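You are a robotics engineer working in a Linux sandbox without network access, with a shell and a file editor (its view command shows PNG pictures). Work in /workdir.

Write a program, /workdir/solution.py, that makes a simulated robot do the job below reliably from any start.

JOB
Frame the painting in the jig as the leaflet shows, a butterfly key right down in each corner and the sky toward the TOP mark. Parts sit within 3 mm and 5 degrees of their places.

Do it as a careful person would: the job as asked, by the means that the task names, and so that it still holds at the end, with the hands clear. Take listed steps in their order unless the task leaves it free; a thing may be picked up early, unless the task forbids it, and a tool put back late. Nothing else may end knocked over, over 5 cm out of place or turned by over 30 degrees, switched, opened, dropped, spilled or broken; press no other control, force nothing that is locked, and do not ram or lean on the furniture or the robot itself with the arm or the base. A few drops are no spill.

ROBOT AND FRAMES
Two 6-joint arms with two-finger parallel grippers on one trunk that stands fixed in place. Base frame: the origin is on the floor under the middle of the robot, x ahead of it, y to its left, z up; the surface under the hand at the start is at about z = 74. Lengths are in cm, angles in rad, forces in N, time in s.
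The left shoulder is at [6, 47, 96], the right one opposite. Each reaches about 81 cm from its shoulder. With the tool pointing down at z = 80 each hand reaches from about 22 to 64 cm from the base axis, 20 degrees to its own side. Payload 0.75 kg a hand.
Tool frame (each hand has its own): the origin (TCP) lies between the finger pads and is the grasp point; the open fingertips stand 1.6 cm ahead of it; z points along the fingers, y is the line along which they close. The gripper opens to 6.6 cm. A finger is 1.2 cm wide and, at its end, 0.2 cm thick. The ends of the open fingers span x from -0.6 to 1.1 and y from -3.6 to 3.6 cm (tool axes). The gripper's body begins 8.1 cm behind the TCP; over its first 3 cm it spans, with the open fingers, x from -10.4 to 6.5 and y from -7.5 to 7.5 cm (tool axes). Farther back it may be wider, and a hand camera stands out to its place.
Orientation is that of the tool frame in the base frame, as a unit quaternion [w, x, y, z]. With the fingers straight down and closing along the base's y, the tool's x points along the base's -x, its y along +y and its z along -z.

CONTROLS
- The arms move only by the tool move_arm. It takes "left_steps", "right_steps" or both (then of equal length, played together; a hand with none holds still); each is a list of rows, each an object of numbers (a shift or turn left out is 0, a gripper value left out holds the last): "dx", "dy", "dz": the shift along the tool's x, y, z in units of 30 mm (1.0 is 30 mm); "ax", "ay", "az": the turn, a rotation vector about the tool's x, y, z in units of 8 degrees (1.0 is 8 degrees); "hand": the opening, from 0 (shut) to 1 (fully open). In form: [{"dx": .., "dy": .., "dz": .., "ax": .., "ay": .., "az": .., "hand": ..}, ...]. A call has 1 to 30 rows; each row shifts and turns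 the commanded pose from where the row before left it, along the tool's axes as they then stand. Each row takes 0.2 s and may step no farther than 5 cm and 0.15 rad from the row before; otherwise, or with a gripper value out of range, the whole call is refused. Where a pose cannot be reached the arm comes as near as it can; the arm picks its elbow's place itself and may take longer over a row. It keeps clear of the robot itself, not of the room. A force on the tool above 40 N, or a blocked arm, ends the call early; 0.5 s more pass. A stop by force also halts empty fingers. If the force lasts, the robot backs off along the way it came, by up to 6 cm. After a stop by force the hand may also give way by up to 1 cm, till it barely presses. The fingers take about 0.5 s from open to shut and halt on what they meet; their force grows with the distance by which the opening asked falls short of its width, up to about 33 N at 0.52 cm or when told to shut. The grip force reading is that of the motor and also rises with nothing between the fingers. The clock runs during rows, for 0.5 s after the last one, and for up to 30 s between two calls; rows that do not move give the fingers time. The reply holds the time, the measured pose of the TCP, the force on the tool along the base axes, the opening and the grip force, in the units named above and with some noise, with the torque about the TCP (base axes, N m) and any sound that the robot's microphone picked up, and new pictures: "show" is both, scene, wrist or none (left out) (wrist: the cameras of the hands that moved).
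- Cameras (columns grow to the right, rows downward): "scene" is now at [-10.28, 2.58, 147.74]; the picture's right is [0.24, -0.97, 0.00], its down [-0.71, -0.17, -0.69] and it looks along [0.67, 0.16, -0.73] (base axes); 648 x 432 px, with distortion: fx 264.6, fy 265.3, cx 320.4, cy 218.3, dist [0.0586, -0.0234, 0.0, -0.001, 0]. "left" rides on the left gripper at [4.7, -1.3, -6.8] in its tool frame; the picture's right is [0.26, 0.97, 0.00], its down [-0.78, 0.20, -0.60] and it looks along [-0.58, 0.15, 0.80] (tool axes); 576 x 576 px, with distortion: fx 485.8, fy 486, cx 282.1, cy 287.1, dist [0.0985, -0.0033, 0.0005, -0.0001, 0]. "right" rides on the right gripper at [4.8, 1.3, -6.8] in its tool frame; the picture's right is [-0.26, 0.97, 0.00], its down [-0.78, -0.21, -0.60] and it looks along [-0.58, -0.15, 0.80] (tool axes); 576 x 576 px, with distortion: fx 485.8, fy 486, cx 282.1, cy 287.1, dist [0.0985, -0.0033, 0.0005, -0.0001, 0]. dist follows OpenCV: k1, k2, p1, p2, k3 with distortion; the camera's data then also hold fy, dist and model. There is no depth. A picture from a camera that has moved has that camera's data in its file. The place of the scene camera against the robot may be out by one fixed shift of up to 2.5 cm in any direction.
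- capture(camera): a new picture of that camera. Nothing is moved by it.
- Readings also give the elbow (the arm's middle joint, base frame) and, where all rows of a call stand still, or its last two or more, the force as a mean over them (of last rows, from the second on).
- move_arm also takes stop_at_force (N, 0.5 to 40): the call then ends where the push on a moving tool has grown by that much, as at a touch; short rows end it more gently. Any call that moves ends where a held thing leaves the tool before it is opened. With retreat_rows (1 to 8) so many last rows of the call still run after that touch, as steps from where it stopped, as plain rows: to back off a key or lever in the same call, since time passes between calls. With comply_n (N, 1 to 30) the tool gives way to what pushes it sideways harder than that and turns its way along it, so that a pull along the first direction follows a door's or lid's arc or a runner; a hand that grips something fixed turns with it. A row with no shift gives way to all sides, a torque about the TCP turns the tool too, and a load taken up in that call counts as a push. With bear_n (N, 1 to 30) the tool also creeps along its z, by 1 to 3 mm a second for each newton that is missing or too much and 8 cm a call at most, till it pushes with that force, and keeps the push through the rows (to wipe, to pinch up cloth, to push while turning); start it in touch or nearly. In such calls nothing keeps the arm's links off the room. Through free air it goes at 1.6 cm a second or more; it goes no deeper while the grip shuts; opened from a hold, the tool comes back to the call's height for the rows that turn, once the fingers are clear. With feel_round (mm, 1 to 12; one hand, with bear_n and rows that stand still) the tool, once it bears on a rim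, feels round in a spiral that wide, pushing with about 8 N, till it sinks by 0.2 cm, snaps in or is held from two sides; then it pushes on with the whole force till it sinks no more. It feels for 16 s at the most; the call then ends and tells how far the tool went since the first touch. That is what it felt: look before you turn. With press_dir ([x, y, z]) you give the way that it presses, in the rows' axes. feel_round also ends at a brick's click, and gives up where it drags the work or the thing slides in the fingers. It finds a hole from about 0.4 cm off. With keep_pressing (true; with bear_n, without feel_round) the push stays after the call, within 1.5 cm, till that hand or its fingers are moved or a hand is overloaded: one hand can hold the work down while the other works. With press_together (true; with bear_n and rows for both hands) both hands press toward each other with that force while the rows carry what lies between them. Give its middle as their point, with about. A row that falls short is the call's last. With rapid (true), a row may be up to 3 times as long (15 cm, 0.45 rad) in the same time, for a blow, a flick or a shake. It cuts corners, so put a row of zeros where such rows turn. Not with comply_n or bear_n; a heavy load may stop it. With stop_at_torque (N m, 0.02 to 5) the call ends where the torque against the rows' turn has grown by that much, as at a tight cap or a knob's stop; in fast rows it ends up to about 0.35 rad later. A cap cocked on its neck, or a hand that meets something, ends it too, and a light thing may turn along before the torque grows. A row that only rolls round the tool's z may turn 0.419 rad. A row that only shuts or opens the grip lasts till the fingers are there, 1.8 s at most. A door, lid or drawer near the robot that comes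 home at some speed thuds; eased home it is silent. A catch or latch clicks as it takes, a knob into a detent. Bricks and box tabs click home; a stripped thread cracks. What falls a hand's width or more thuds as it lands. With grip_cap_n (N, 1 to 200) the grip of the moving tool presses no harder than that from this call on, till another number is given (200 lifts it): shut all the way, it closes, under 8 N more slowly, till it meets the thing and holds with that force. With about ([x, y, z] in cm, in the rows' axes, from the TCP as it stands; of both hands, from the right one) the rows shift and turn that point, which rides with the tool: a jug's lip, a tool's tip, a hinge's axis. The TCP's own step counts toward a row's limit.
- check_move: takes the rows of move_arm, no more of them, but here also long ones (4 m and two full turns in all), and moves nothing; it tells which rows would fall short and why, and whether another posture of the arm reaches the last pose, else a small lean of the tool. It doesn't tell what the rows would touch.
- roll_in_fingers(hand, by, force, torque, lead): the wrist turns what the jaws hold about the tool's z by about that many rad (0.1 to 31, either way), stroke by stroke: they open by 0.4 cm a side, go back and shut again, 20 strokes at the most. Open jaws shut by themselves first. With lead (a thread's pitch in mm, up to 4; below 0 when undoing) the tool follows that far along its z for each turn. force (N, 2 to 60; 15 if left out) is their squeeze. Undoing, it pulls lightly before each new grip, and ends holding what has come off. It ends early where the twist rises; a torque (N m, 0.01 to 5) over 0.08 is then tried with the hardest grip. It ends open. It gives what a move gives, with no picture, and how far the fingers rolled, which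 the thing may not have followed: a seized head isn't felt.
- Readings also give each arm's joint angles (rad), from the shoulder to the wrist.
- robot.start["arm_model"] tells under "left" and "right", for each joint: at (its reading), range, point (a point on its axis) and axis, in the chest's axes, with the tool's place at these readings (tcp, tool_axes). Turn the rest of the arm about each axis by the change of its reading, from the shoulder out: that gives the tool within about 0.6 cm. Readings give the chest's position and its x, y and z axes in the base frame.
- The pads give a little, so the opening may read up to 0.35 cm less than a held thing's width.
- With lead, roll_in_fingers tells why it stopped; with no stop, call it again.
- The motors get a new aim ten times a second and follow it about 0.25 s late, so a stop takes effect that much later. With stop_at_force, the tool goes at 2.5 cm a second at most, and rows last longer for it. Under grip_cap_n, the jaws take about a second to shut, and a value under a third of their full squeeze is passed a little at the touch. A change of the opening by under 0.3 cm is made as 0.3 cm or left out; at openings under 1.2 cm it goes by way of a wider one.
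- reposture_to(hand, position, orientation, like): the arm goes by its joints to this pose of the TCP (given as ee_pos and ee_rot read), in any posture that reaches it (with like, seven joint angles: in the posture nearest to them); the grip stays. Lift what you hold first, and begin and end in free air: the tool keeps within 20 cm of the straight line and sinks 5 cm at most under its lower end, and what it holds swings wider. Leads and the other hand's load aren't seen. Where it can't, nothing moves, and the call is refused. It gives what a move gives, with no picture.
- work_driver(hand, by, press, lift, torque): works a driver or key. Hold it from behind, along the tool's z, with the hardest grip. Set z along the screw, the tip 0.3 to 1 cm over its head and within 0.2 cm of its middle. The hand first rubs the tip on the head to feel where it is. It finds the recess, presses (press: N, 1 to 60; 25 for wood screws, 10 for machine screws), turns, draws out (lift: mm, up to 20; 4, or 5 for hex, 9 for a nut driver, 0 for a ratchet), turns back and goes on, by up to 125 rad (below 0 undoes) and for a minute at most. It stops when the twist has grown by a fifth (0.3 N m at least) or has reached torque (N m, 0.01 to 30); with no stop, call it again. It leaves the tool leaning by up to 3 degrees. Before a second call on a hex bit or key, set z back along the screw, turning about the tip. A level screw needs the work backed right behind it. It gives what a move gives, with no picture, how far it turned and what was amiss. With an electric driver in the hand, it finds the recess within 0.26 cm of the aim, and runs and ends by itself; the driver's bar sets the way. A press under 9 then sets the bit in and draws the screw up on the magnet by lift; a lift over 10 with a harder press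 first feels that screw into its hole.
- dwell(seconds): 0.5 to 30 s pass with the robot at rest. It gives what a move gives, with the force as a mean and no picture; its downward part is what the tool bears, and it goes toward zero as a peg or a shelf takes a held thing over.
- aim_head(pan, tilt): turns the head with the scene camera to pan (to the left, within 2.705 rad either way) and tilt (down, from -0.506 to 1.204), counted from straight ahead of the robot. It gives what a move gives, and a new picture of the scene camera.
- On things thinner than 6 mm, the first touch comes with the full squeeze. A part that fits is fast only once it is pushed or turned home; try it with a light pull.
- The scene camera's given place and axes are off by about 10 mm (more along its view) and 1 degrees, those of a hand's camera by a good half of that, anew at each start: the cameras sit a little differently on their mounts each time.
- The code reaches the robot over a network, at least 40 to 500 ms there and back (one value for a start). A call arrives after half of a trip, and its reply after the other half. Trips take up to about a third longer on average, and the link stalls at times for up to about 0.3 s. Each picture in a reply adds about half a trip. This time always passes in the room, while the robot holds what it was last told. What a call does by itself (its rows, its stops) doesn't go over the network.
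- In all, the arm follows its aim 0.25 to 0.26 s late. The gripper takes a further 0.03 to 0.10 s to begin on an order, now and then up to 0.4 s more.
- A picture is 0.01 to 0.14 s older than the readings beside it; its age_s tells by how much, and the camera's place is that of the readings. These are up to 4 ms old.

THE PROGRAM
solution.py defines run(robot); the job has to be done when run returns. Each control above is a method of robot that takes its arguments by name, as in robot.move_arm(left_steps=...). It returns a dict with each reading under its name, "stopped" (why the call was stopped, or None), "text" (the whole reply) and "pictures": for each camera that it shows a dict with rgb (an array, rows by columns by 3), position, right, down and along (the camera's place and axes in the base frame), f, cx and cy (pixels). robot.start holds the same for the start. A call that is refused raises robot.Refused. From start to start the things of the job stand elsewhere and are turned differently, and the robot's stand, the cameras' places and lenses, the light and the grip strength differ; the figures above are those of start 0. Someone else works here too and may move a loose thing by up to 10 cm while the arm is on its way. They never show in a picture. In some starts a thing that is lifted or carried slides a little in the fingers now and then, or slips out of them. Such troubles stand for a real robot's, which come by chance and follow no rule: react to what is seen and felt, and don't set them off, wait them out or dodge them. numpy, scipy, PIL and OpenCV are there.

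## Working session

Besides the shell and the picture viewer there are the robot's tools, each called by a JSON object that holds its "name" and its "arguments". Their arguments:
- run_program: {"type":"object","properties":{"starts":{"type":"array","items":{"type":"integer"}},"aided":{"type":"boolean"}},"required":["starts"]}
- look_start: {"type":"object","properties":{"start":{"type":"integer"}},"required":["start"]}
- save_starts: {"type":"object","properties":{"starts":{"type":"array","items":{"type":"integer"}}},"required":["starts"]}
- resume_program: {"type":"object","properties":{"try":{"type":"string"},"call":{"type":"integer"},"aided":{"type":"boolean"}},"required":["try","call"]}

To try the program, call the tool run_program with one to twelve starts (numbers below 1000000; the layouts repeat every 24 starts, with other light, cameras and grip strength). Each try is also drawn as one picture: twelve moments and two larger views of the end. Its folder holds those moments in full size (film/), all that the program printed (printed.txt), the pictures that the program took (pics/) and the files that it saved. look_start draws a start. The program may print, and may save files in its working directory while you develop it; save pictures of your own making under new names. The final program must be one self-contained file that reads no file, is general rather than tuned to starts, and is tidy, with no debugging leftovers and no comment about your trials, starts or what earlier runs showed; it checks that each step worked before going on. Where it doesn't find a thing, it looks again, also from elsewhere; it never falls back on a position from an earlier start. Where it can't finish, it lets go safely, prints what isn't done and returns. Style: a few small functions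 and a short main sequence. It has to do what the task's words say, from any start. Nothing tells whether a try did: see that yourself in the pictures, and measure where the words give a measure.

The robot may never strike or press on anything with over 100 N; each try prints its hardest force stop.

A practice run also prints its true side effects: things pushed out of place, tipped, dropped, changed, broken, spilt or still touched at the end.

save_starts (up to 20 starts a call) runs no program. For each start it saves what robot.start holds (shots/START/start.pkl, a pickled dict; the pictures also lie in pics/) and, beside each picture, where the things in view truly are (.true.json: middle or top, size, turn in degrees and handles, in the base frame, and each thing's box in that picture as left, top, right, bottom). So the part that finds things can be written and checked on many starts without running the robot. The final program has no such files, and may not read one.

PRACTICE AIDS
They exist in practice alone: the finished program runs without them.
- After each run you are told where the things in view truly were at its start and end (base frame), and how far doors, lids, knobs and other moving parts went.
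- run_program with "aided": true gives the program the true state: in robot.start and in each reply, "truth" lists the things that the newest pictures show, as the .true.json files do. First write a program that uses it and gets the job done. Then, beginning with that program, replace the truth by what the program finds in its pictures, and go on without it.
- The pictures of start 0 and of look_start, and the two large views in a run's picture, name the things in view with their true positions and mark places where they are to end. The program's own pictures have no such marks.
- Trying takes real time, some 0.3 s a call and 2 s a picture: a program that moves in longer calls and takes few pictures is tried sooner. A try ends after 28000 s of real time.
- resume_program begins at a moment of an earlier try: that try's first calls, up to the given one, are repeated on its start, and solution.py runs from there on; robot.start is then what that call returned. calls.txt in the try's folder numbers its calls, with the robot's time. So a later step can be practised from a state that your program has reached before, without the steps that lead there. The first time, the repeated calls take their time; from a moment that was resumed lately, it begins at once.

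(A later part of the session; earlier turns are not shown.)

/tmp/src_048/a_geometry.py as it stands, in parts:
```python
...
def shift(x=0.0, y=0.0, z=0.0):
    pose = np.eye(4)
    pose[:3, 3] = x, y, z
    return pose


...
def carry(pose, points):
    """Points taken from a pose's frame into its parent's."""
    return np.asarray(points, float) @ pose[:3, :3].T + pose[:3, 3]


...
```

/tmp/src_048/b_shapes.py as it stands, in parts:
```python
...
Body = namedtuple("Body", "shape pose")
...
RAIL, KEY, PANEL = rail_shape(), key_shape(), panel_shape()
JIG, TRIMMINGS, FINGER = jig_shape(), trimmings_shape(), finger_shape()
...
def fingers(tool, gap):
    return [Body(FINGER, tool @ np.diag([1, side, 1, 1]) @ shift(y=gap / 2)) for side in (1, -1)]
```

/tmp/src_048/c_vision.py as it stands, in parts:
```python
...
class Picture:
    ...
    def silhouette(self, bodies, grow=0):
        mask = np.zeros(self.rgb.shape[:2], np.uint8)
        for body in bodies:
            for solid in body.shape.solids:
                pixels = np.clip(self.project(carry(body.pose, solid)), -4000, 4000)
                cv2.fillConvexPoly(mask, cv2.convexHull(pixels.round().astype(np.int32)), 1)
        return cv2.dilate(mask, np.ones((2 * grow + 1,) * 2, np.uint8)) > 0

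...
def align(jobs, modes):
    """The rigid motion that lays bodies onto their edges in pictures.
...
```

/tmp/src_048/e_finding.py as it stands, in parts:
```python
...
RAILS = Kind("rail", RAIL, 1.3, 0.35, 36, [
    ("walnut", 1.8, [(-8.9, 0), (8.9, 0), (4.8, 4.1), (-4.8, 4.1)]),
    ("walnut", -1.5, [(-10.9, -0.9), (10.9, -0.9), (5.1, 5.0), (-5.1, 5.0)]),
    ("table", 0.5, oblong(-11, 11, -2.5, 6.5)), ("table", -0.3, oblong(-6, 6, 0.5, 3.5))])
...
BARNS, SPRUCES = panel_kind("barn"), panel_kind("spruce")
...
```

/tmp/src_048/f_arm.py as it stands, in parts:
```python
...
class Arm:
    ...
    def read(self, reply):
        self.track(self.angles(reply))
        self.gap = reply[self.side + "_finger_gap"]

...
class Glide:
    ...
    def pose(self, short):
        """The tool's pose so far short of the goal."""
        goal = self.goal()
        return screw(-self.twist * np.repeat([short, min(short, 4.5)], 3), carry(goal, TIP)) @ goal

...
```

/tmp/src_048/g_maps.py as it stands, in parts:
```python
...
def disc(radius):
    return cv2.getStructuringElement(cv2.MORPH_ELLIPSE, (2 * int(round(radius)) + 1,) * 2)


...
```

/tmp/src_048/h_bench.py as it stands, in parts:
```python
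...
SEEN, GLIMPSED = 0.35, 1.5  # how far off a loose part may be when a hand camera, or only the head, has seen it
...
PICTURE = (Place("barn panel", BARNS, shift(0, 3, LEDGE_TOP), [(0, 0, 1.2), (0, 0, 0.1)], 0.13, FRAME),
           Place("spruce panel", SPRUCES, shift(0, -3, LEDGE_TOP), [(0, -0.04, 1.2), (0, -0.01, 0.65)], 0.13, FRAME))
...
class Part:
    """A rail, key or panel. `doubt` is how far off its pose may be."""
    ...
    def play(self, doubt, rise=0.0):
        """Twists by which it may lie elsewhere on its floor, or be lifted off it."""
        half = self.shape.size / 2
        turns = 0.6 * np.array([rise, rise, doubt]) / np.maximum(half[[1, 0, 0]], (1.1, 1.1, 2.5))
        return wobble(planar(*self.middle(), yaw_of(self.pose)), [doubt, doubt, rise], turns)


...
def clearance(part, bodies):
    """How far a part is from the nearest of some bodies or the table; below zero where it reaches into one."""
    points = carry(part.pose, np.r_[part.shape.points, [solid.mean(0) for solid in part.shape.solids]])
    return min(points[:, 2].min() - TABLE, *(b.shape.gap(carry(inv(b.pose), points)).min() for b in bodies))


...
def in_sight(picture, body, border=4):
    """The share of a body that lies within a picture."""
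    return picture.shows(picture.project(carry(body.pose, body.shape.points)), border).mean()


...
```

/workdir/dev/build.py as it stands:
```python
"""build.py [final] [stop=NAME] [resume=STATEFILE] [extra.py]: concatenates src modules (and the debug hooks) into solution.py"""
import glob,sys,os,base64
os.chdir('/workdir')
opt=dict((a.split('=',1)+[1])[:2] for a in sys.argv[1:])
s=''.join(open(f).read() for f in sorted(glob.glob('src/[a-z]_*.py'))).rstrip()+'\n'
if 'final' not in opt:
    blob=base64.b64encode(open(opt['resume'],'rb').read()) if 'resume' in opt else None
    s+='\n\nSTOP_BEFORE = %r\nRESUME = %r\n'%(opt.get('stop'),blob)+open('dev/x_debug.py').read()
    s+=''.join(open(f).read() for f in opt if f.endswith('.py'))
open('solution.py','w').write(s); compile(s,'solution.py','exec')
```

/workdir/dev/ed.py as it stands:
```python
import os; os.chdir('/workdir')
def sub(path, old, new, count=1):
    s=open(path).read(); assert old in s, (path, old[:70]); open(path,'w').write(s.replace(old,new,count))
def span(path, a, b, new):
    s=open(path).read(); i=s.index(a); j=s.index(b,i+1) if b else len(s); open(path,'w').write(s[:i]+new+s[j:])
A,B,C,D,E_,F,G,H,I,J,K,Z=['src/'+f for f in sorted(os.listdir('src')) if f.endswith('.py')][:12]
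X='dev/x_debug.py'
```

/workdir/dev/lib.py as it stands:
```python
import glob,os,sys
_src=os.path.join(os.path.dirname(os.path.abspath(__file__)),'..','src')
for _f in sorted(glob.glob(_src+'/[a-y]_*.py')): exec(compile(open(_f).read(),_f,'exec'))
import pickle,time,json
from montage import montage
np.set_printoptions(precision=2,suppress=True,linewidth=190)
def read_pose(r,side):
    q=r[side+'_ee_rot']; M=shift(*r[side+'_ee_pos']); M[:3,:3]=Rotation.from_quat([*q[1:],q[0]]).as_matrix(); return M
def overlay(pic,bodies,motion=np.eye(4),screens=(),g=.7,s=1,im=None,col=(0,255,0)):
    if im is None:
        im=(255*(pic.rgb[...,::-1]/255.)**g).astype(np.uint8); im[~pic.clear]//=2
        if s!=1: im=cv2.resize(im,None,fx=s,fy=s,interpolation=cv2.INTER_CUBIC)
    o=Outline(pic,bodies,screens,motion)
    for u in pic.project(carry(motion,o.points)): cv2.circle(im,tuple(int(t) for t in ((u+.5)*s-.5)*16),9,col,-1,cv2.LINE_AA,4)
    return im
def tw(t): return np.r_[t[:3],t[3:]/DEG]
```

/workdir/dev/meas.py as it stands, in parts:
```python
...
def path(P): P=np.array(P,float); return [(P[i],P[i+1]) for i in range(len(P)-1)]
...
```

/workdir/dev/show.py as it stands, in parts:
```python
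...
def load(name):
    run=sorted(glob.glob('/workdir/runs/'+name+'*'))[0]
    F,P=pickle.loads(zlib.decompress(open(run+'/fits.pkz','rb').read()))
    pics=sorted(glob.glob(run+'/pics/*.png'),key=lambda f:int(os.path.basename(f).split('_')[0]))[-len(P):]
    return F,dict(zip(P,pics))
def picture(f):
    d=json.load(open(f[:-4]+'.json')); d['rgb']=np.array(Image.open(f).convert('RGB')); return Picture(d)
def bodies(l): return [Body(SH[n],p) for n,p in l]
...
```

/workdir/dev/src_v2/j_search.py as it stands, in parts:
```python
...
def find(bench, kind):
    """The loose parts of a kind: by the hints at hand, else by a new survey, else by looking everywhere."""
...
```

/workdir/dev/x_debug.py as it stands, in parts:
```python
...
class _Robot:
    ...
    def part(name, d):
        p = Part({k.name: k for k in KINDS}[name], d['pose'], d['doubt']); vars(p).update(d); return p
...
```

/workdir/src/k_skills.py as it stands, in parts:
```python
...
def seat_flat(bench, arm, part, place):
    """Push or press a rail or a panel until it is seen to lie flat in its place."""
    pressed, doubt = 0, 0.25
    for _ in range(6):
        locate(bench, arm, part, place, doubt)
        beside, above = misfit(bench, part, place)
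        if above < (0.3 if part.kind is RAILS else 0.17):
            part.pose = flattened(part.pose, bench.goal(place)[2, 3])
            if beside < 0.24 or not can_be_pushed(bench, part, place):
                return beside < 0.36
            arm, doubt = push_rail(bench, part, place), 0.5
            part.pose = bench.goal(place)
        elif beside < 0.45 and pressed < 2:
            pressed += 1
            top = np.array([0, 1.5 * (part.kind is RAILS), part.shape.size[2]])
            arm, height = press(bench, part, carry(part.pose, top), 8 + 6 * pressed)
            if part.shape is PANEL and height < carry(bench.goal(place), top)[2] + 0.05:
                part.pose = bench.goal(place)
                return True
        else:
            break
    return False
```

View /workdir/dev/m.png

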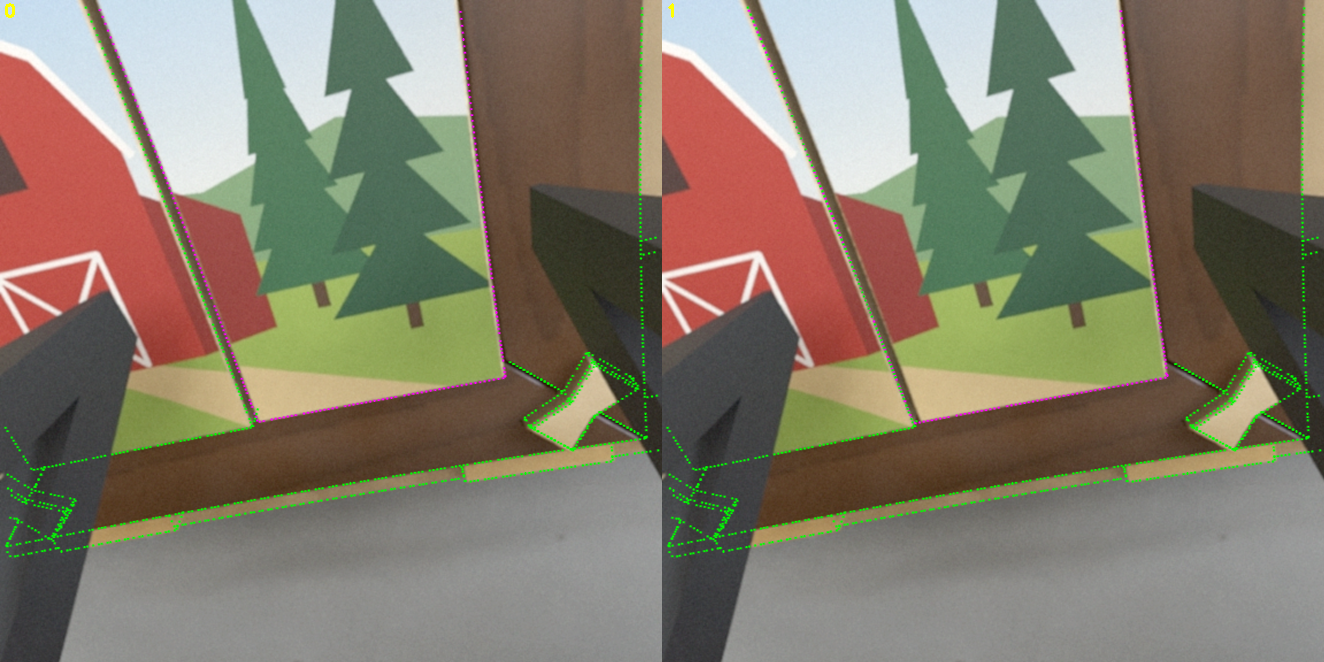

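```bash
cd /workdir/dev; cat > t_sp2.py <<'EOF'
from show import *
import re
rng=np.random.default_rng(0)
for run in sorted(sum((glob.glob('/workdir/runs/%s_*'%r) for r in sys.argv[1:]),[])):
    log=open(run+'/log.txt').read()
    if "review ['barn panel']" not in log: continue
    F,files=load(os.path.basename(run)); P=[f for f in F if len(f[3])==1 and f[3][0][0]=='P' and sum(n=='P' for n,_ in f[4])==1 and sum(n=='K' for n,_ in f[4])==4]
    c0=int(re.findall(r"\[(\d+)\] review \['barn",log)[-1]); out=[]
    first=[f for f in P if f[0]<=c0 and not any(n=='F' for n,_ in f[4])][-1:]; last=[f for f in P if f[0]>c0 and f[6][1]>.5][-1:]
    for f in first+last:
        pic=picture(files[f[0]]); pic.pose=f[1]
        pic.clear=pic.clear&~pic.silhouette(fingers(pic.pose@inv(MOUNTS[os.path.basename(files[f[0]]).split('_')[1][:-4]]),6.6),12) if 'MOUNTS' in globals() else pic.clear&(cv2.erode((pic.smooth.max(-1)>75).astype(np.uint8)|(pic.smooth.std(-1)>9).astype(np.uint8),disc(5))>0)
        all_=bodies(f[4])+[Body(PANEL,f[6][0]@f[3][0][1])]; jig=[b for b in all_ if b.shape is JIG][0].pose
        panels=sorted([b for b in all_ if b.shape is PANEL],key=lambda b:b.pose[1,3]); others=[b for b in all_ if b is not panels[0]]
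        goal=jig@PICTURE[1].pose; part=Part(SPRUCES,goal@shift(0,0,.6),SEEN); res=[]
        for guess,rise in ((Part(SPRUCES,goal,SEEN),0),(part,.3)):
            fit=align([(pic,[guess],others)],guess.play(.25,rise)); p=fit.motion@guess.pose
            off=carry(p,PANEL.corners)-carry(goal,PANEL.corners)
            res.append('s%.2f b%.2f a%.2f c%.2f'%(fit.score,norm(off[:,:2],axis=1).max(),off[:,2].max(),clearance(Part(SPRUCES,p,SEEN),[b for b in others if b.shape is not JIG])))
        out.append('%.2f '%in_sight(pic,Body(PANEL,goal))+' / '.join(res))
    print(run[-12:],' || '.join(out),flush=True)
EOF
timeout 570 python3 t_sp2.py 041 043 045
```

```text
041_start155 
041_start156 0.60 s0.84 b0.07 a0.00 c-0.00 / s0.77 b0.48 a0.76 c-0.26 || 0.59 s0.87 b0.06 a0.00 c-0.00 / s0.94 b0.45 a0.63 c-0.35
041_start157 0.72 s0.89 b0.21 a0.00 c-0.00 / s0.98 b0.32 a0.26 c-0.06 || 0.71 s0.71 b0.24 a0.00 c-0.01 / s0.82 b0.28 a0.23 c-0.38
041_start159 0.76 s0.71 b0.07 a0.00 c-0.00 / s0.98 b0.29 a0.44 c-0.09 || 0.53 s0.71 b0.05 a0.00 c-0.00 / s0.92 b0.06 a-0.12 c-0.17
041_start160 0.71 s0.81 b0.07 a0.00 c-0.04 / s0.98 b0.05 a-0.10 c-0.12 || 0.53 s0.86 b0.09 a0.00 c-0.00 / s0.85 b0.23 a0.66 c-0.05
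041_start161 0.72 s0.76 b0.14 a0.00 c-0.00 / s0.97 b0.32 a0.53 c-0.12 || 0.56 s0.64 b0.17 a0.00 c-0.00 / s0.76 b0.16 a0.02 c-0.27
041_start163 
041_start164 0.64 s0.87 b0.11 a0.00 c-0.00 / s0.92 b0.14 a-0.03 c-0.08 || 0.47 s0.37 b0.17 a0.00 c-0.05 / s0.62 b0.16 a0.01 c-0.25
041_start166 
043_start168 
043_start169 0.55 s0.82 b0.29 a0.00 c-0.00 / s0.97 b0.20 a0.64 c-0.09 || 0.52 s0.59 b0.17 a0.00 c-0.00 / s0.82 b0.16 a-0.00 c-0.25
043_start170 0.62 s0.83 b0.14 a0.00 c-0.00 / s0.96 b0.44 a0.47 c-0.24 || 0.47 s0.53 b0.11 a0.00 c-0.00 / s0.79 b0.12 a-0.05 c-0.22
043_start171 0.74 s0.65 b0.14 a0.00 c-0.03 / s0.98 b0.13 a0.20 c-0.00 || 0.59 s0.66 b0.08 a0.00 c-0.00 / s0.92 b0.17 a-0.01 c-0.27
043_start172 0.68 s0.92 b0.15 a0.00 c-0.07 / s0.95 b0.52 a0.57 c-0.25 || 0.41 s0.58 b0.07 a0.00 c-0.05 / s0.64 b0.13 a-0.02 c-0.24
043_start173 
043_start174 0.74 s0.79 b0.20 a0.00 c-0.00 / s0.97 b0.21 a-0.01 c-0.11 || 0.34 s0.63 b0.17 a0.00 c-0.00 / s0.89 b0.19 a-0.07 c-0.29
043_start175 
043_start177 0.82 s0.79 b0.16 a0.00 c-0.00 / s0.98 b0.36 a0.41 c-0.15 || 0.64 s0.67 b0.19 a0.00 c-0.00 / s0.92 b0.32 a0.24 c-0.30
045_start168 0.00 s0.00 b0.00 a0.00 c2.00 / s0.00 b0.00 a0.60 c2.60
045_start170 
045_start173 0.30 s0.06 b0.31 a0.00 c2.00 / s0.08 b0.39 a0.83 c2.72
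045_start175 0.70 s0.80 b0.11 a0.00 c-0.00 / s0.97 b0.34 a0.39 c-0.22 || 0.30 s0.85 b0.05 a0.00 c-0.00 / s0.86 b0.23 a0.52 c-0.13
```

```bash
cd /workdir; python3 - <<'EOF'
import glob,re
out=[]
for f in sorted(glob.glob('runs/0[34]*/log.txt')):
    t=open(f).read(); i=t.find('#### fill barn')
    if i<0: continue
    hs=re.findall(r'=bear ([\d.]+)',t[i:])
    if hs: out.append(f[5:17].replace('_start','_')+':'+','.join('%.2f'%(float(h)-78) for h in hs))
print(' '.join(out))
EOF
```

```text
032_75/:-0.09,-0.13 032_76/:-0.05,-0.06 032_79/:-0.11,-0.14 032_81/:-0.16,-0.15 032_82/:-0.08,-0.10 033_108:-0.18 033_112:-0.07 033_114:-0.05 033_97/:0.01 035_118:-0.05 035_120:-0.03 035_122:-0.18 035_137:-0.11 036_140:-0.10 036_142:-0.09 036_145:-0.17 036_146:-0.08 036_158:-0.16 038_143:-0.10 039_147:0.00,-0.02 039_148:-0.10 039_149:-0.21 039_150:-0.05 039_151:-0.06 039_152:0.03 039_153:-0.19 039_154:-0.01 039_162:-0.08 041_155:-0.03 041_156:0.58,0.57 041_157:-0.19 041_159:-0.10 041_161:-0.08 041_163:-0.03 041_166:-0.05 042_165:0.71,0.69,-0.06 043_169:-0.08 043_170:-0.05 043_171:-0.16 043_173:-0.01 043_174:-0.07 043_175:-0.08 043_177:-0.15 043_178:0.95,0.93,0.78,0.77,0.76,0.76,0.78,0.78 045_170:-0.07 045_175:-0.13
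```

```bash
cd /workdir; cat > /tmp/e1.py <<'EOF'
import sys; sys.path.insert(0,'/workdir/dev')
from ed import *
sub(K,'''    """Push or press a rail or a panel until it is seen to lie flat in its place."""
''','''    """Push or press a rail or a panel until it is seen to lie flat in its place.

    Next to its fellow a panel can look higher and farther off than it is, so there touch has the last word.
    """
''')
sub(K,"elif beside < 0.45 and pressed < 2:","elif beside < (0.45 if part.kind is RAILS else 1.0) and pressed < 2:")
sub(K,"height < carry(bench.goal(place), top)[2] + 0.05:","height < carry(bench.goal(place), top)[2] + 0.12:")
EOF
python3 /tmp/e1.py; python3 dev/build.py
```

```text
(no output)
```

{"name": "run_program", "arguments": {"starts": [191,185,180,184]}}

```text
start 191: the program ran to its end; ended at 1770 s after 708 calls; force stops 0; side effects: none; picture: runs/050_start191/film.png
truly, at the start (base frame, cm): walnut rail middle [43.1, 14.4, 74.9], turned 172.0 degrees; butterfly key middle [65.1, -19.2, 74.8], turned -92.0 degrees; walnut rail middle [49.7, 22.5, 74.9], turned -5.0 degrees; butterfly key middle [69.2, -24.4, 74.8], turned 152.0 degrees; walnut rail middle [46.0, 30.6, 74.9], turned 1.0 degrees; butterfly key middle [63.9, -34.6, 74.8], turned -36.0 degrees; walnut rail middle [66.9, 25.1, 74.9], turned -91.0 degrees; butterfly key middle [57.4, -30.8, 74.8], turned 87.0 degrees; barn panel middle [39.6, -29.5, 75.0], turned -27.0 degrees; spruce panel middle [37.7, -5.9, 75.0], turned 171.0 degrees; floor slat middle [45.7, 44.3, 74.7], turned -1.0 degrees; floor slat middle [45.7, 50.9, 74.7], turned 1.0 degrees; carrier end middle [61.0, 50.5, 81.5], turned -180.0 degrees; floor slat middle [45.7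, 57.5, 74.7], turned 0.0 degrees
truly, at the end (base frame, cm): walnut rail middle [62.2, -2.0, 76.1], turned 90.0 degrees; walnut rail middle [48.2, -2.1, 76.1], turned -90.0 degrees; walnut rail middle [55.2, 4.9, 76.1], turned -180.0 degrees; walnut rail middle [55.2, -9.0, 76.1], turned 0.0 degrees; barn panel middle [55.2, 0.9, 77.0], turned -90.0 degrees; spruce panel middle [55.2, -5.0, 77.0], turned -90.0 degrees; floor slat middle [45.7, 50.9, 74.7], turned 1.0 degrees; floor slat middle [45.7, 44.3, 74.7], turned -1.0 degrees; floor slat middle [45.7, 57.5, 74.7], turned 0.0 degrees; bit holder middle [41.7, 65.5, 74.8], turned 0.0 degrees; handle key middle [43.1, 74.2, 77.3], turned 0.0 degrees; carrier end middle [61.0, 50.5, 81.5], turned -180.0 degrees; slotted stand middle [40.7, 80.6, 74.9], turned -90.0 degrees; carrier divider middle [38.3, 83.0, 76.4], turned 0.0 degrees; carrier divider middle [43.1, 83.0, 76.4], turned 0.0 degrees
At the right rail: the rail slipped out
At the top right key: the grip on the key failed
At the top right key: the right hand cannot reach there
At the top right key: the right hand cannot reach there
At the top left key: the key is not where it was

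start 185: the program ran to its end; ended at 1116 s after 513 calls; force stops 0; side effects: none; picture: runs/050_start185/film.png
truly, at the start (base frame, cm): walnut rail middle [33.1, 20.0, 74.9], turned -7.0 degrees; butterfly key middle [51.1, -11.5, 74.8], turned -134.0 degrees; walnut rail middle [36.5, 27.7, 74.9], turned 0.0 degrees; butterfly key middle [56.7, -17.1, 74.8], turned -103.0 degrees; walnut rail middle [44.9, 38.9, 74.9], turned -5.0 degrees; butterfly key middle [50.3, -18.1, 74.8], turned 110.0 degrees; walnut rail middle [53.9, 23.9, 74.9], turned 86.0 degrees; barn panel middle [50.9, -27.6, 75.0], turned 107.0 degrees; spruce panel middle [37.4, -14.9, 75.0], turned -83.0 degrees; floor slat middle [35.7, 49.3, 74.7], turned -1.0 degrees; floor slat middle [35.7, 55.9, 74.7], turned 1.0 degrees; carrier end middle [51.0, 55.5, 81.5], turned -180.0 degrees; floor slat middle [35.7, 62.5, 74.7], turned 0.0 degrees; frame leaflet middle [76.5, -1.2, 87.3], turned -92.0 degrees
truly, at the end (base frame, cm): walnut rail middle [38.2, 3.1, 76.1], turned -90.0 degrees; butterfly key middle [37.6, -4.6, 76.6], turned 135.0 degrees; walnut rail middle [52.1, 3.0, 76.1], turned 90.0 degrees; butterfly key middle [52.7, 10.6, 76.6], turned -44.0 degrees; walnut rail middle [45.1, 10.0, 76.1], turned 180.0 degrees; butterfly key middle [52.8, -4.6, 76.6], turned 45.0 degrees; walnut rail middle [45.2, -4.0, 76.1], turned 0.0 degrees; butterfly key middle [37.5, 10.6, 76.6], turned -135.0 degrees; barn panel middle [45.1, 6.0, 77.0], turned -90.0 degrees; spruce panel middle [45.2, 0.0, 77.0], turned -90.0 degrees; floor slat middle [35.7, 49.3, 74.7], turned -1.0 degrees; floor slat middle [35.7, 55.9, 74.7], turned 1.0 degrees;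 floor slat middle [35.7, 62.5, 74.7], turned 0.0 degrees; carrier end middle [51.0, 55.5, 81.5], turned -180.0 degrees; bit holder middle [31.7, 70.5, 74.8], turned 0.0 degrees; handle key middle [33.1, 79.2, 77.3], turned 0.0 degrees
At the bottom rail: the rail is not where it was
At the top right key: the key slipped out

start 180: the program ran to its end; ended at 1150 s after 527 calls; force stops 0; side effects: none; picture: runs/050_start180/film.png
truly, at the start (base frame, cm): walnut rail middle [30.1, 24.8, 74.9], turned 8.0 degrees; butterfly key middle [57.7, -1.5, 74.8], turned 54.0 degrees; walnut rail middle [29.5, 35.1, 74.9], turned 14.0 degrees; butterfly key middle [48.6, -18.4, 74.8], turned -109.0 degrees; walnut rail middle [36.3, 47.4, 74.9], turned 5.0 degrees; butterfly key middle [52.7, -6.9, 74.8], turned 71.0 degrees; walnut rail middle [49.0, 31.3, 74.9], turned -124.0 degrees; butterfly key middle [51.7, -26.0, 74.8], turned 60.0 degrees; barn panel middle [32.5, -25.0, 75.0], turned -44.0 degrees; spruce panel middle [34.6, -12.6, 75.0], turned -102.0 degrees; floor slat middle [30.7, 54.3, 74.7], turned -1.0 degrees; carrier end middle [46.0, 60.5, 81.5], turned -180.0 degrees; floor slat middle [30.7, 60.9, 74.7], turned 1.0 degrees; soccer ball middle [68.8, 47.4, 84.2], turned -95.0 degrees; floor slat middle [30.7, 67.5, 74.7], turned 0.0 degrees; blue bench tray middle [70.2, 46.2, 75.1], turned -87.0 degrees
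truly, at the end (base frame, cm): walnut rail middle [47.2, 8.1, 76.1], turned 90.0 degrees; butterfly key middle [32.6, 15.7, 76.6], turned 45.0 degrees; walnut rail middle [40.2, 15.0, 76.1], turned -180.0 degrees; butterfly key middle [47.8, 15.7, 76.6], turned -45.0 degrees; walnut rail middle [40.3, 1.1, 76.1], turned 0.0 degrees; butterfly key middle [47.9, 0.5, 76.6], turned 47.0 degrees; walnut rail middle [33.3, 8.1, 76.1], turned -90.0 degrees; butterfly key middle [32.7, 0.5, 76.6], turned -46.0 degrees; barn panel middle [40.3, 11.2, 77.0], turned -90.0 degrees; spruce panel middle [40.3, 5.1, 77.0], turned -90.0 degrees; floor slat middle [30.7, 54.3, 74.7], turned -1.0 degrees; floor slat middle [30.7, 60.9, 74.7], turned 1.0 degrees; carrier end middle [46.0, 60.5, 81.5], turned -180.0 degrees; floor slat middle [30.7, 67.5, 74.7], turned 0.0 degrees; bit holder middle [26.7, 75.5, 74.8], turned 0.0 degrees; handle key middle [28.1, 84.2, 77.3], turned 0.0 degrees

start 184: the program ran to its end; ended at 1027 s after 492 calls; force stops 0; side effects: none; picture: runs/050_start184/film.png
truly, at the start (base frame, cm): walnut rail middle [28.0, -0.4, 74.9], turned 110.0 degrees; butterfly key middle [52.0, -18.8, 74.8], turned -58.0 degrees; walnut rail middle [39.6, 18.0, 74.9], turned 12.0 degrees; butterfly key middle [58.5, -26.0, 74.8], turned -66.0 degrees; walnut rail middle [36.6, 32.5, 74.9], turned -174.0 degrees; butterfly key middle [53.8, -29.5, 74.8], turned -68.0 degrees; walnut rail middle [56.7, 24.6, 74.9], turned -102.0 degrees; butterfly key middle [54.6, -36.2, 74.8], turned 172.0 degrees; barn panel middle [32.5, -31.5, 75.0], turned 82.0 degrees; spruce panel middle [35.3, -20.2, 75.0], turned 109.0 degrees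; floor slat middle [35.7, 44.3, 74.7], turned -1.0 degrees
truly, at the end (base frame, cm): walnut rail middle [52.1, -2.0, 76.1], turned 90.0 degrees; butterfly key middle [52.7, 5.6, 76.6], turned -43.0 degrees; walnut rail middle [45.1, 4.9, 76.1], turned -180.0 degrees; butterfly key middle [37.6, 5.5, 76.6], turned 46.0 degrees; walnut rail middle [38.2, -2.1, 76.1], turned -90.0 degrees; butterfly key middle [37.6, -9.6, 76.6], turned -45.0 degrees; walnut rail middle [45.1, -9.0, 76.1], turned 0.0 degrees; butterfly key middle [52.7, -9.6, 76.6], turned -134.0 degrees; barn panel middle [45.1, 0.9, 77.0], turned -90.0 degrees; spruce panel middle [45.1, -5.0, 77.0], turned -90.0 degrees; floor slat middle [35.7, 50.9, 74.7], turned 1.0 degrees; floor slat middle [35.7, 44.3, 74.7], turned -1.0 degrees; floor slat middle [35.7, 57.5, 74.7], turned 0.0 degrees; bit holder middle [31.7, 65.5, 74.8], turned 0.0 degrees; carrier end middle [51.0, 50.5, 81.5], turned -180.0 degrees; handle key middle [33.1, 74.2, 77.3], turned 0.0 degrees
truly, parts that move: third grey pliers jaw turns from 0 (shut) to 28 (open) degrees: 13.8 at the start, 13.8 to 13.8 on the way, 13.8 at the end
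```

```bash
cd /workdir; cat > dev/raw.py <<'EOF'
"""raw.py RUN n n n...: montage of the pictures with these numbers"""
import sys,glob,cv2,numpy as np
ims=[]
for n in sys.argv[2:]:
    f=glob.glob('/workdir/runs/%s/pics/%03d_*.png'%(sys.argv[1],int(n)))[0]
    im=cv2.resize((255*(cv2.imread(f)/255.)**.8).astype(np.uint8),(330,330),interpolation=cv2.INTER_AREA); cv2.putText(im,n+f.split('_')[-1][0],(4,20),0,.7,(0,255,255),2); ims.append(im)
while len(ims)%min(len(ims),4): ims.append(ims[0]*0)
n=min(len(ims),4); cv2.imwrite('/workdir/dev/m.png',np.vstack([np.hstack(ims[i:i+n]) for i in range(0,len(ims),n)]))
EOF
python3 dev/raw.py 048_start191 128 141 150 161 178 186 193 212 223 233 248 261; grep -n "####\|pick \|put \|TROUBLE\|At the\|find_fallen" runs/050_start191/log.txt | cut -c1-150 | sed -n 1,70p
```

```text
52:[26] #### fill top rail t=56 real=63
137:[33] pick left rail (44.16 18.94 74.00 y171.6 t0.0) tilt -10 x -0.2 w 3.0 h 1.1
150:[41] put table (45.00 14.00 74.00 y30.0 t0.0)
167:[52] pick right rail (45.01 14.13 74.00 y29.9 t0.0) tilt -30 x -4.1 w 3.0 h 1.2
181:[63] put top rail (61.23 0.81 75.20 y68.0 t0.0)
214:[93] #### fill bottom rail t=239 real=301
215:[94] pick left rail (50.31 22.75 74.00 y-5.1 t0.0) tilt -24 x -1.0 w 3.0 h 1.2
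230:[106] put bottom rail (46.87 0.44 75.20 y-90.0 t0.0)
252:[121] #### fill left rail t=304 real=363
253:[121] pick left rail (46.79 30.80 74.00 y0.8 t0.0) tilt -30 x -0.5 w 3.0 h 1.2
267:[131] put left rail (55.92 9.49 75.20 y-180.0 t0.0)
304:[152] #### fill right rail t=366 real=433
305:[152] pick left rail (65.50 27.55 74.00 y-91.0 t0.0) tilt -17 x 0.3 w 3.1 h 0.9
324:[168] put table (41.00 16.00 74.00 y90.0 t0.0)
343:[179] pick right rail (41.24 15.98 74.00 y90.1 t0.0) tilt -35 x -0.8 w 3.0 h 1.3
358:  [190] TROUBLE the rail slipped out
359:[190] #### fill right rail t=465 real=536
362:[192] find_fallen rail [39.2  15.61 77.07]
392:[195] =find_fallen ['(41.28 15.54 74.00 y90.1 t0.0) mid [39.13 15.53 74.9 ]'] | truth []
393:[195] pick right rail (41.28 15.54 74.00 y90.1 t0.0) tilt -30 x -0.9 w 3.0 h 1.2
407:[205] put right rail (55.93 -8.61 75.20 y0.0 t0.0)
441:[227] #### fill top right key t=552 real=632
505:[231] pick right key (58.03 -28.52 74.00 y87.7 t0.0) tilt 28 x 0.3 w 1.1 h 1.0
554:  [252] TROUBLE the grip on the key failed
555:[252] #### fill top right key t=617 real=702
556:[253] pick right key (58.14 -28.27 74.00 y87.3 t0.0) tilt 28 x 0.3 w 1.1 h 1.0
602:[270] put top right key (63.57 -7.15 75.80 y44.7 t0.0)
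618:    [273] TROUBLE the right hand cannot reach there
619:[273] #### fill top right key t=662 real=753
620:[273] put table (61.00 -14.00 74.00 y-15.0 t0.0)
706:[299] pick right key (64.50 -32.25 74.00 y143.9 t0.0) tilt 28 x -0.3 w 1.1 h 1.0
727:[314] put top right key (63.54 -7.11 75.80 y-135.2 t0.0)
801:      [344] TROUBLE the right hand cannot reach there
802:[344] #### fill top right key t=828 real=961
803:[345] put table (57.00 -14.00 74.00 y-90.0 t0.0)
909:[371] pick right key (61.06 -13.98 74.00 y-15.3 t0.0) tilt 28 x 0.3 w 1.1 h 1.0
933:[387] put top right key (63.45 -7.14 75.80 y44.5 t0.0)
998:[409] #### fill top left key t=1016 real=1193
999:[409] pick right key (57.15 -13.94 74.00 y-89.8 t0.0) tilt -18 x 0.0 w 2.2 h 0.7
1028:[425] put table (41.00 8.00 74.00 y-15.0 t0.0)
1053:[436] pick left key (41.18 8.24 74.00 y-15.4 t0.0) tilt 35 x 0.4 w 1.1 h 1.0
1081:  [442] TROUBLE the key is not where it was
1082:[442] #### fill top left key t=1136 real=1349
1207:[449] pick left key (43.79 15.17 74.00 y168.3 t0.0) tilt 35 x -0.4 w 1.1 h 1.0
1248:[468] put top left key (63.56 8.04 75.80 y135.1 t0.0)
1338:[506] #### fill bottom right key t=1318 real=1566
1339:[506] pick right key (65.72 -17.00 74.00 y88.6 t0.0) tilt 20 x -0.0 w 2.2 h 0.9
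1363:[526] put bottom right key (48.31 -7.16 75.80 y134.9 t0.0)
1450:[550] #### fill bottom left key t=1417 real=1680
1451:[550] pick right key (69.80 -22.14 74.00 y152.2 t0.0) tilt -40 x -0.0 w 2.2 h 0.8
1474:[571] put table (65.00 -28.00 74.00 y45.0 t0.0)
1502:[586] pick right key (65.17 -27.87 74.00 y45.0 t0.0) tilt 28 x 0.3 w 1.1 h 1.0
1524:[604] put bottom left key (48.33 8.13 75.80 y45.3 t0.0)
1605:[640] #### fill barn panel t=1616 real=1905
1628:[643] pick right barn panel (40.41 -27.08 74.00 y63.2 t0.0) tilt -40 x -2.4 w 5.8 h 1.4
1643:[657] put barn panel (55.92 3.44 76.00 y0.0 t0.0)
1665:[670] #### fill spruce panel t=1689 real=1985
1717:[672] pick right spruce panel (38.49 -3.45 74.00 y-98.4 t0.0) tilt -18 x 0.3 w 5.8 h 1.6
1734:[688] put spruce panel (55.92 -2.56 76.00 y0.0 t0.0)
1769:[708] #### end t=1770 real=2080
```

View /workdir/dev/m.png

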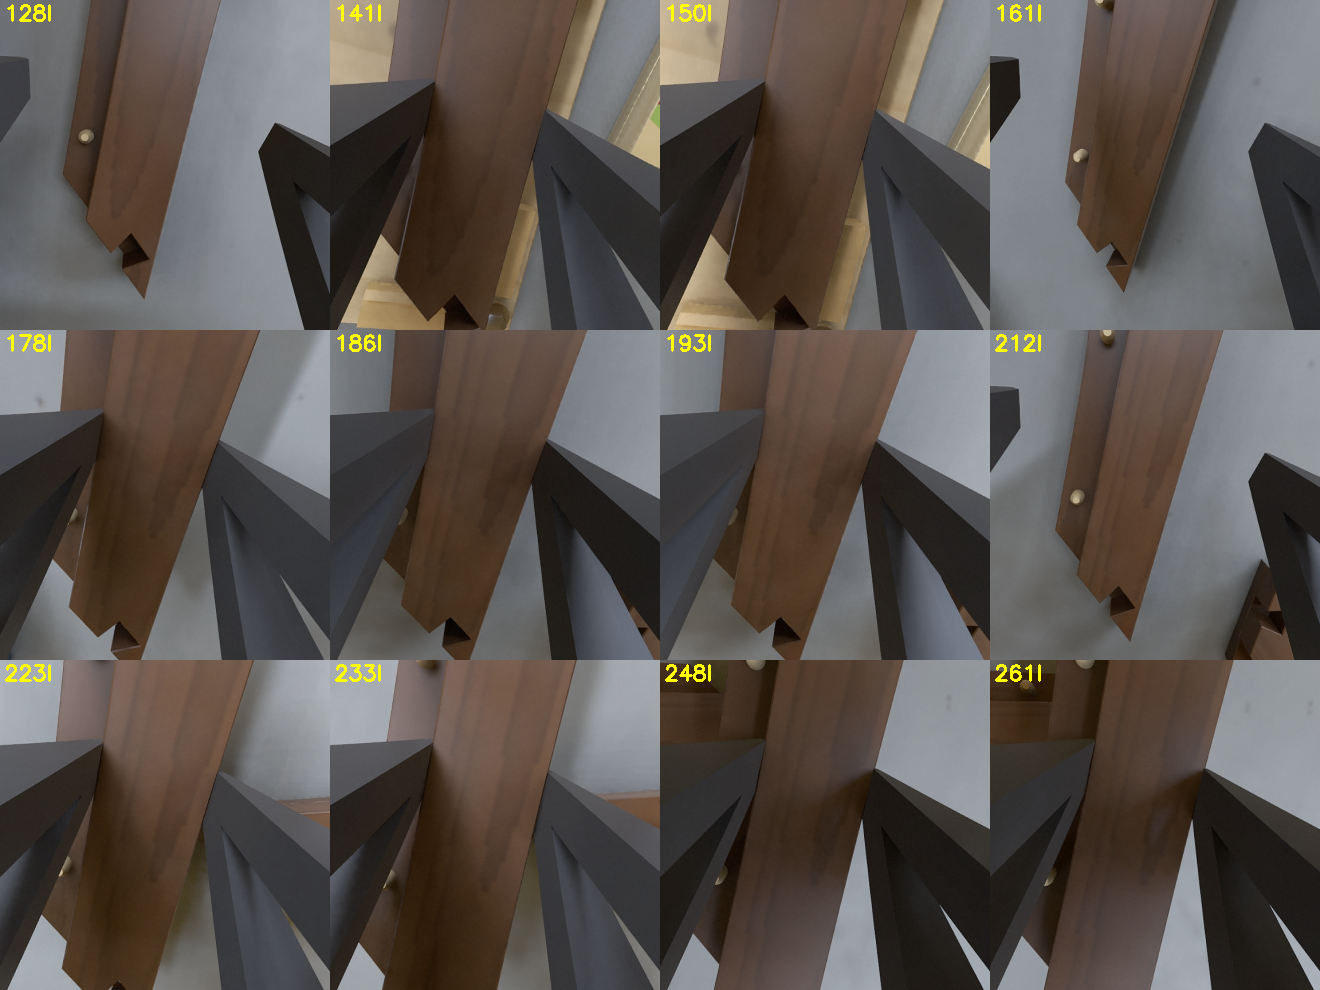

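```bash
cd /workdir; cat > dev/where.py <<'EOF'
"""where.py RUN from to: tool tip and tilt as read, at each hand picture"""
import sys,glob,json,os,numpy as np
for f in sorted(glob.glob('/workdir/runs/%s/pics/*.json'%sys.argv[1]),key=lambda f:int(os.path.basename(f).split('_')[0])):
    n,side=os.path.basename(f)[:-5].split('_'); n=int(n)
    if side=='scene' or not int(sys.argv[2])<=n<=int(sys.argv[3]): continue
    d=json.load(open(f)); s=1 if side=='left' else -1
    M=np.array([[.26*s,.97,0],[-.78,.2*s,-.6],[-.58,.15*s,.8]]).T; R=np.array([d['right'],d['down'],d['along']]).T@np.linalg.inv(M)
    tip=np.array(d['position'])+R@(np.array([.37,0,1.6])-[4.75,-1.3*s,-6.8])
    print('%d%s(%.1f %.1f %.1f t%.0f h%.0f)'%(n,side[0],*tip,np.degrees(np.arccos(np.clip(-R[2,2],-1,1))),np.degrees(np.arctan2(R[1,1],R[0,1]))),end=' ')
EOF
python3 dev/where.py 048_start191 150 356; echo; sed -n 602,620p runs/050_start191/log.txt | cut -c1-190;  sed -n 780,803p runs/050_start191/log.txt | cut -c1-190
```

```text
150l(47.8 -0.9 78.0 t25 h179) 156l(48.0 -1.1 79.8 t25 h179) 159l(64.4 24.9 81.1 t17 h178) 161l(65.5 24.7 78.1 t17 h178) 167l(65.9 25.0 76.5 t17 h178) 176l(66.5 25.3 77.5 t18 h179) 178l(66.9 25.4 80.6 t18 h179) 181l(63.6 30.6 79.3 t8 h-136) 184l(63.7 30.5 77.6 t9 h-136) 186l(63.8 30.5 76.5 t9 h-136) 189l(63.8 30.6 77.0 t10 h-136) 193l(63.7 30.6 76.6 t10 h-135) 198l(63.8 30.6 78.3 t10 h-135) 202r(54.9 -5.2 83.7 t22 h131) 203l(25.6 50.1 100.3 t0 h90) 205r(49.2 -1.6 83.9 t32 h10) 209l(63.8 30.3 82.0 t20 h-136) 212l(64.0 30.7 78.4 t19 h-135) 218l(64.1 30.2 78.1 t18 h-136) 221l(55.2 26.7 79.3 t18 h163) 223l(55.8 26.6 77.6 t19 h163) 225l(56.0 26.6 77.3 t20 h164) 228l(55.8 26.3 77.1 t19 h163) 231l(56.0 26.6 77.1 t25 h164) 233l(56.2 26.8 80.2 t25 h164) 237l(55.3 29.0 79.5 t26 h-16) 240l(55.2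 29.0 77.9 t27 h-15) 243l(55.3 28.9 77.3 t28 h-15) 246l(55.4 28.9 77.3 t27 h-15) 248l(55.5 28.7 80.5 t27 h-15) 251l(53.0 29.0 79.8 t28 h-16) 253l(53.2 28.9 77.8 t27 h-15) 256l(53.3 29.1 77.3 t27 h-15) 259l(53.3 29.0 77.2 t27 h-15) 261l(53.5 29.0 80.5 t27 h-15) 264l(50.7 28.1 80.0 t28 h13) 266l(51.0 28.0 77.8 t28 h14) 269l(50.9 28.1 77.4 t28 h15) 272l(50.9 28.0 77.2 t28 h14) 274l(51.0 28.0 80.5 t27 h14) 277l(50.0 26.2 80.1 t24 h88) 279l(50.0 26.1 78.1 t24 h88) 281l(50.0 26.2 76.8 t23 h89) 286l(50.1 26.0 78.8 t23 h89) 289r(56.9 -7.1 83.7 t23 h151) 290l(25.4 50.0 100.8 t0 h90) 293r(47.2 -2.7 83.4 t28 h-109) 296l(50.4 26.7 81.6 t23 h-89) 299l(50.7 26.5 78.3 t23 h-89) 310l(51.5 26.5 78.3 t23 h-89) 312l(56.0 7.1 81.6 t21 h-90) 315l(56.4 7.0 79.7 t22 h-90) 318l(56.3 6.5 78.6 t23 h-90) 321l(56.2 6.6 78.3 t22 h-90) 326l(56.0 6.1 79.2 t22 h-90) 332l(43.6 31.1 92.9 t30 h-10) 334l(45.5 30.0 81.7 t11 h91) 336l(46.1 30.0 78.4 t11 h91) 346l(46.5 29.9 78.2 t12 h91) 348l(40.7 14.0 79.2 t9 h165) 350l(40.9 14.1 77.4 t10 h164) 353l(40.9 13.9 76.4 t10 h164) 
[270] put top right key (63.57 -7.15 75.80 y44.7 t0.0)
  [271] =align K pic271 s0.67 n165 d[-0.12  0.02  0.  ] r[ 0.2  1.1 -0.5]
  [271] =align JRRRR pic271 s0.69 n257 d[-0.04  0.01 -0.01] r[-0.  -0.   0.1]
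  [271] =align J pic271 s0.69 n137 d[-0.05 -0.02  0.02] r[0.  0.  0.1]
  [271] =align R pic271 s0.77 n59 d[-0.01 -0.01 -0.02] r[0.  0.1 0. ]
  [271] =align R pic271 s0.80 n37 d[-0.   -0.01 -0.02] r[-0. -0.  0.]
  [271] =align R pic271 s0.71 n63 d[-0.03 -0.05  0.  ] r[0. 0. 0.]
  [271] =align R pic271 s0.71 n51 d[-0.02 -0.06  0.  ] r[ 0.   0.  -0.1]
  [272] =route r q[ 0.54  1.02  0.74  0.21  0.89 -0.38] miss [-6. -6. 13. -1. -2.  3.]
  [273] =align K pic273 s0.55 n173 d[ 0.04  0.25 -0.13] r[ 6.9 -3.9  0.2]
  [273] =align K pic273 s0.62 n174 d[ 0.06  0.25 -0.12] r[ 7.2 -4.7 -0.2]
  [273] =align K pic273 s0.62 n173 d[ 0.05  0.25 -0.12] r[ 7.3 -4.6 -0.1]
  [273] =align JRRRR pic273 s0.67 n549 d[ 0.13  0.06 -0.15] r[0.2 0.  0.1]
  [273] =align J pic273 s0.57 n207 d[0.03 0.01 0.  ] r[0.  0.2 0. ]
  [273] =align R pic273 s0.81 n278 d[ 0.08  0.05 -0.08] r[0.  0.3 0. ]
  [273] =align R pic273 s0.68 n292 d[0.04 0.03 0.  ] r[ 0.   0.  -0.1]
    [273] TROUBLE the right hand cannot reach there
[273] #### fill top right key t=662 real=753
[273] put table (61.00 -14.00 74.00 y-15.0 t0.0)
    [338] =align J pic338 s0.65 n237 d[ 0.03  0.05 -0.  ] r[0.2 0.1 0.2]
    [338] =align R pic338 s0.79 n123 d[ 0.03  0.01 -0.08] r[-0.1 -0.2  0.2]
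    [338] =align R pic338 s0.68 n135 d[-0.04  0.    0.03] r[ 0.1  0.1 -0.1]
    [338] =align R pic338 s0.66 n172 d[-0.03 -0.01  0.  ] r[0.  0.  0.2]
    [338] =align R pic338 s0.66 n135 d[-0.03  0.02  0.  ] r[ 0.   0.  -0.2]
    [340] =to r 0.8 off [-0.14 -0.1  -0.34] [ 0.   0.2 -0.4] F[-2. -1.  1.]
    [341] =align K pic341 s0.68 n149 d[0.05 0.23 0.  ] r[ 0.1 -1.6 -1. ]
    [341] =align JRRRR pic341 s0.61 n553 d[-0.02 -0.02 -0.01] r[0.2 0.1 0.2]
    [341] =align J pic341 s0.54 n271 d[ 0.05  0.   -0.04] r[-0.   0.1  0.1]
    [341] =align R pic341 s0.69 n139 d[ 0.03  0.01 -0.05] r[-0.1 -0.1  0. ]
    [341] =align R pic341 s0.79 n115 d[-0.03 -0.02  0.02] r[0.1 0.1 0. ]
    [341] =align R pic341 s0.64 n158 d[-0.01 -0.    0.  ] r[0. 0. 0.]
    [341] =align R pic341 s0.76 n125 d[-0.02 -0.01  0.  ] r[ 0.  0. -0.]
    [343] =to r 0.8 off [0.09 0.01 0.15] [-0.1 -0.   0.4] F[ 2. -0.  1.]
    [344] =align K pic344 s0.69 n166 d[ 0.14  0.38 -0.07] r[ 4.7 -4.9 -1. ]
    [344] =align JRRRR pic344 s0.44 n541 d[-0.06 -0.02 -0.13] r[-0.3 -0.2  0.2]
    [344] =align J pic344 s0.57 n244 d[ 0.05  0.01 -0.03] r[0.1 0.1 0. ]
    [344] =align R pic344 s0.79 n114 d[ 0.    0.02 -0.08] r[-0.1 -0.2 -0.4]
    [344] =align R pic344 s0.70 n135 d[-0.05 -0.04  0.04] r[ 0.2  0.1 -0.1]
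    [344] =align R pic344 s0.68 n165 d[-0.06  0.    0.  ] r[ 0.   0.  -0.3]
    [344] =align R pic344 s0.66 n134 d[-0.04 -0.    0.  ] r[ 0.   0.  -0.3]
      [344] TROUBLE the right hand cannot reach there
[344] #### fill top right key t=828 real=961
[345] put table (57.00 -14.00 74.00 y-90.0 t0.0)
```

```bash
cd /workdir; cp -r src /tmp/src_050; python3 dev/build.py
```

```text
(no output)
```

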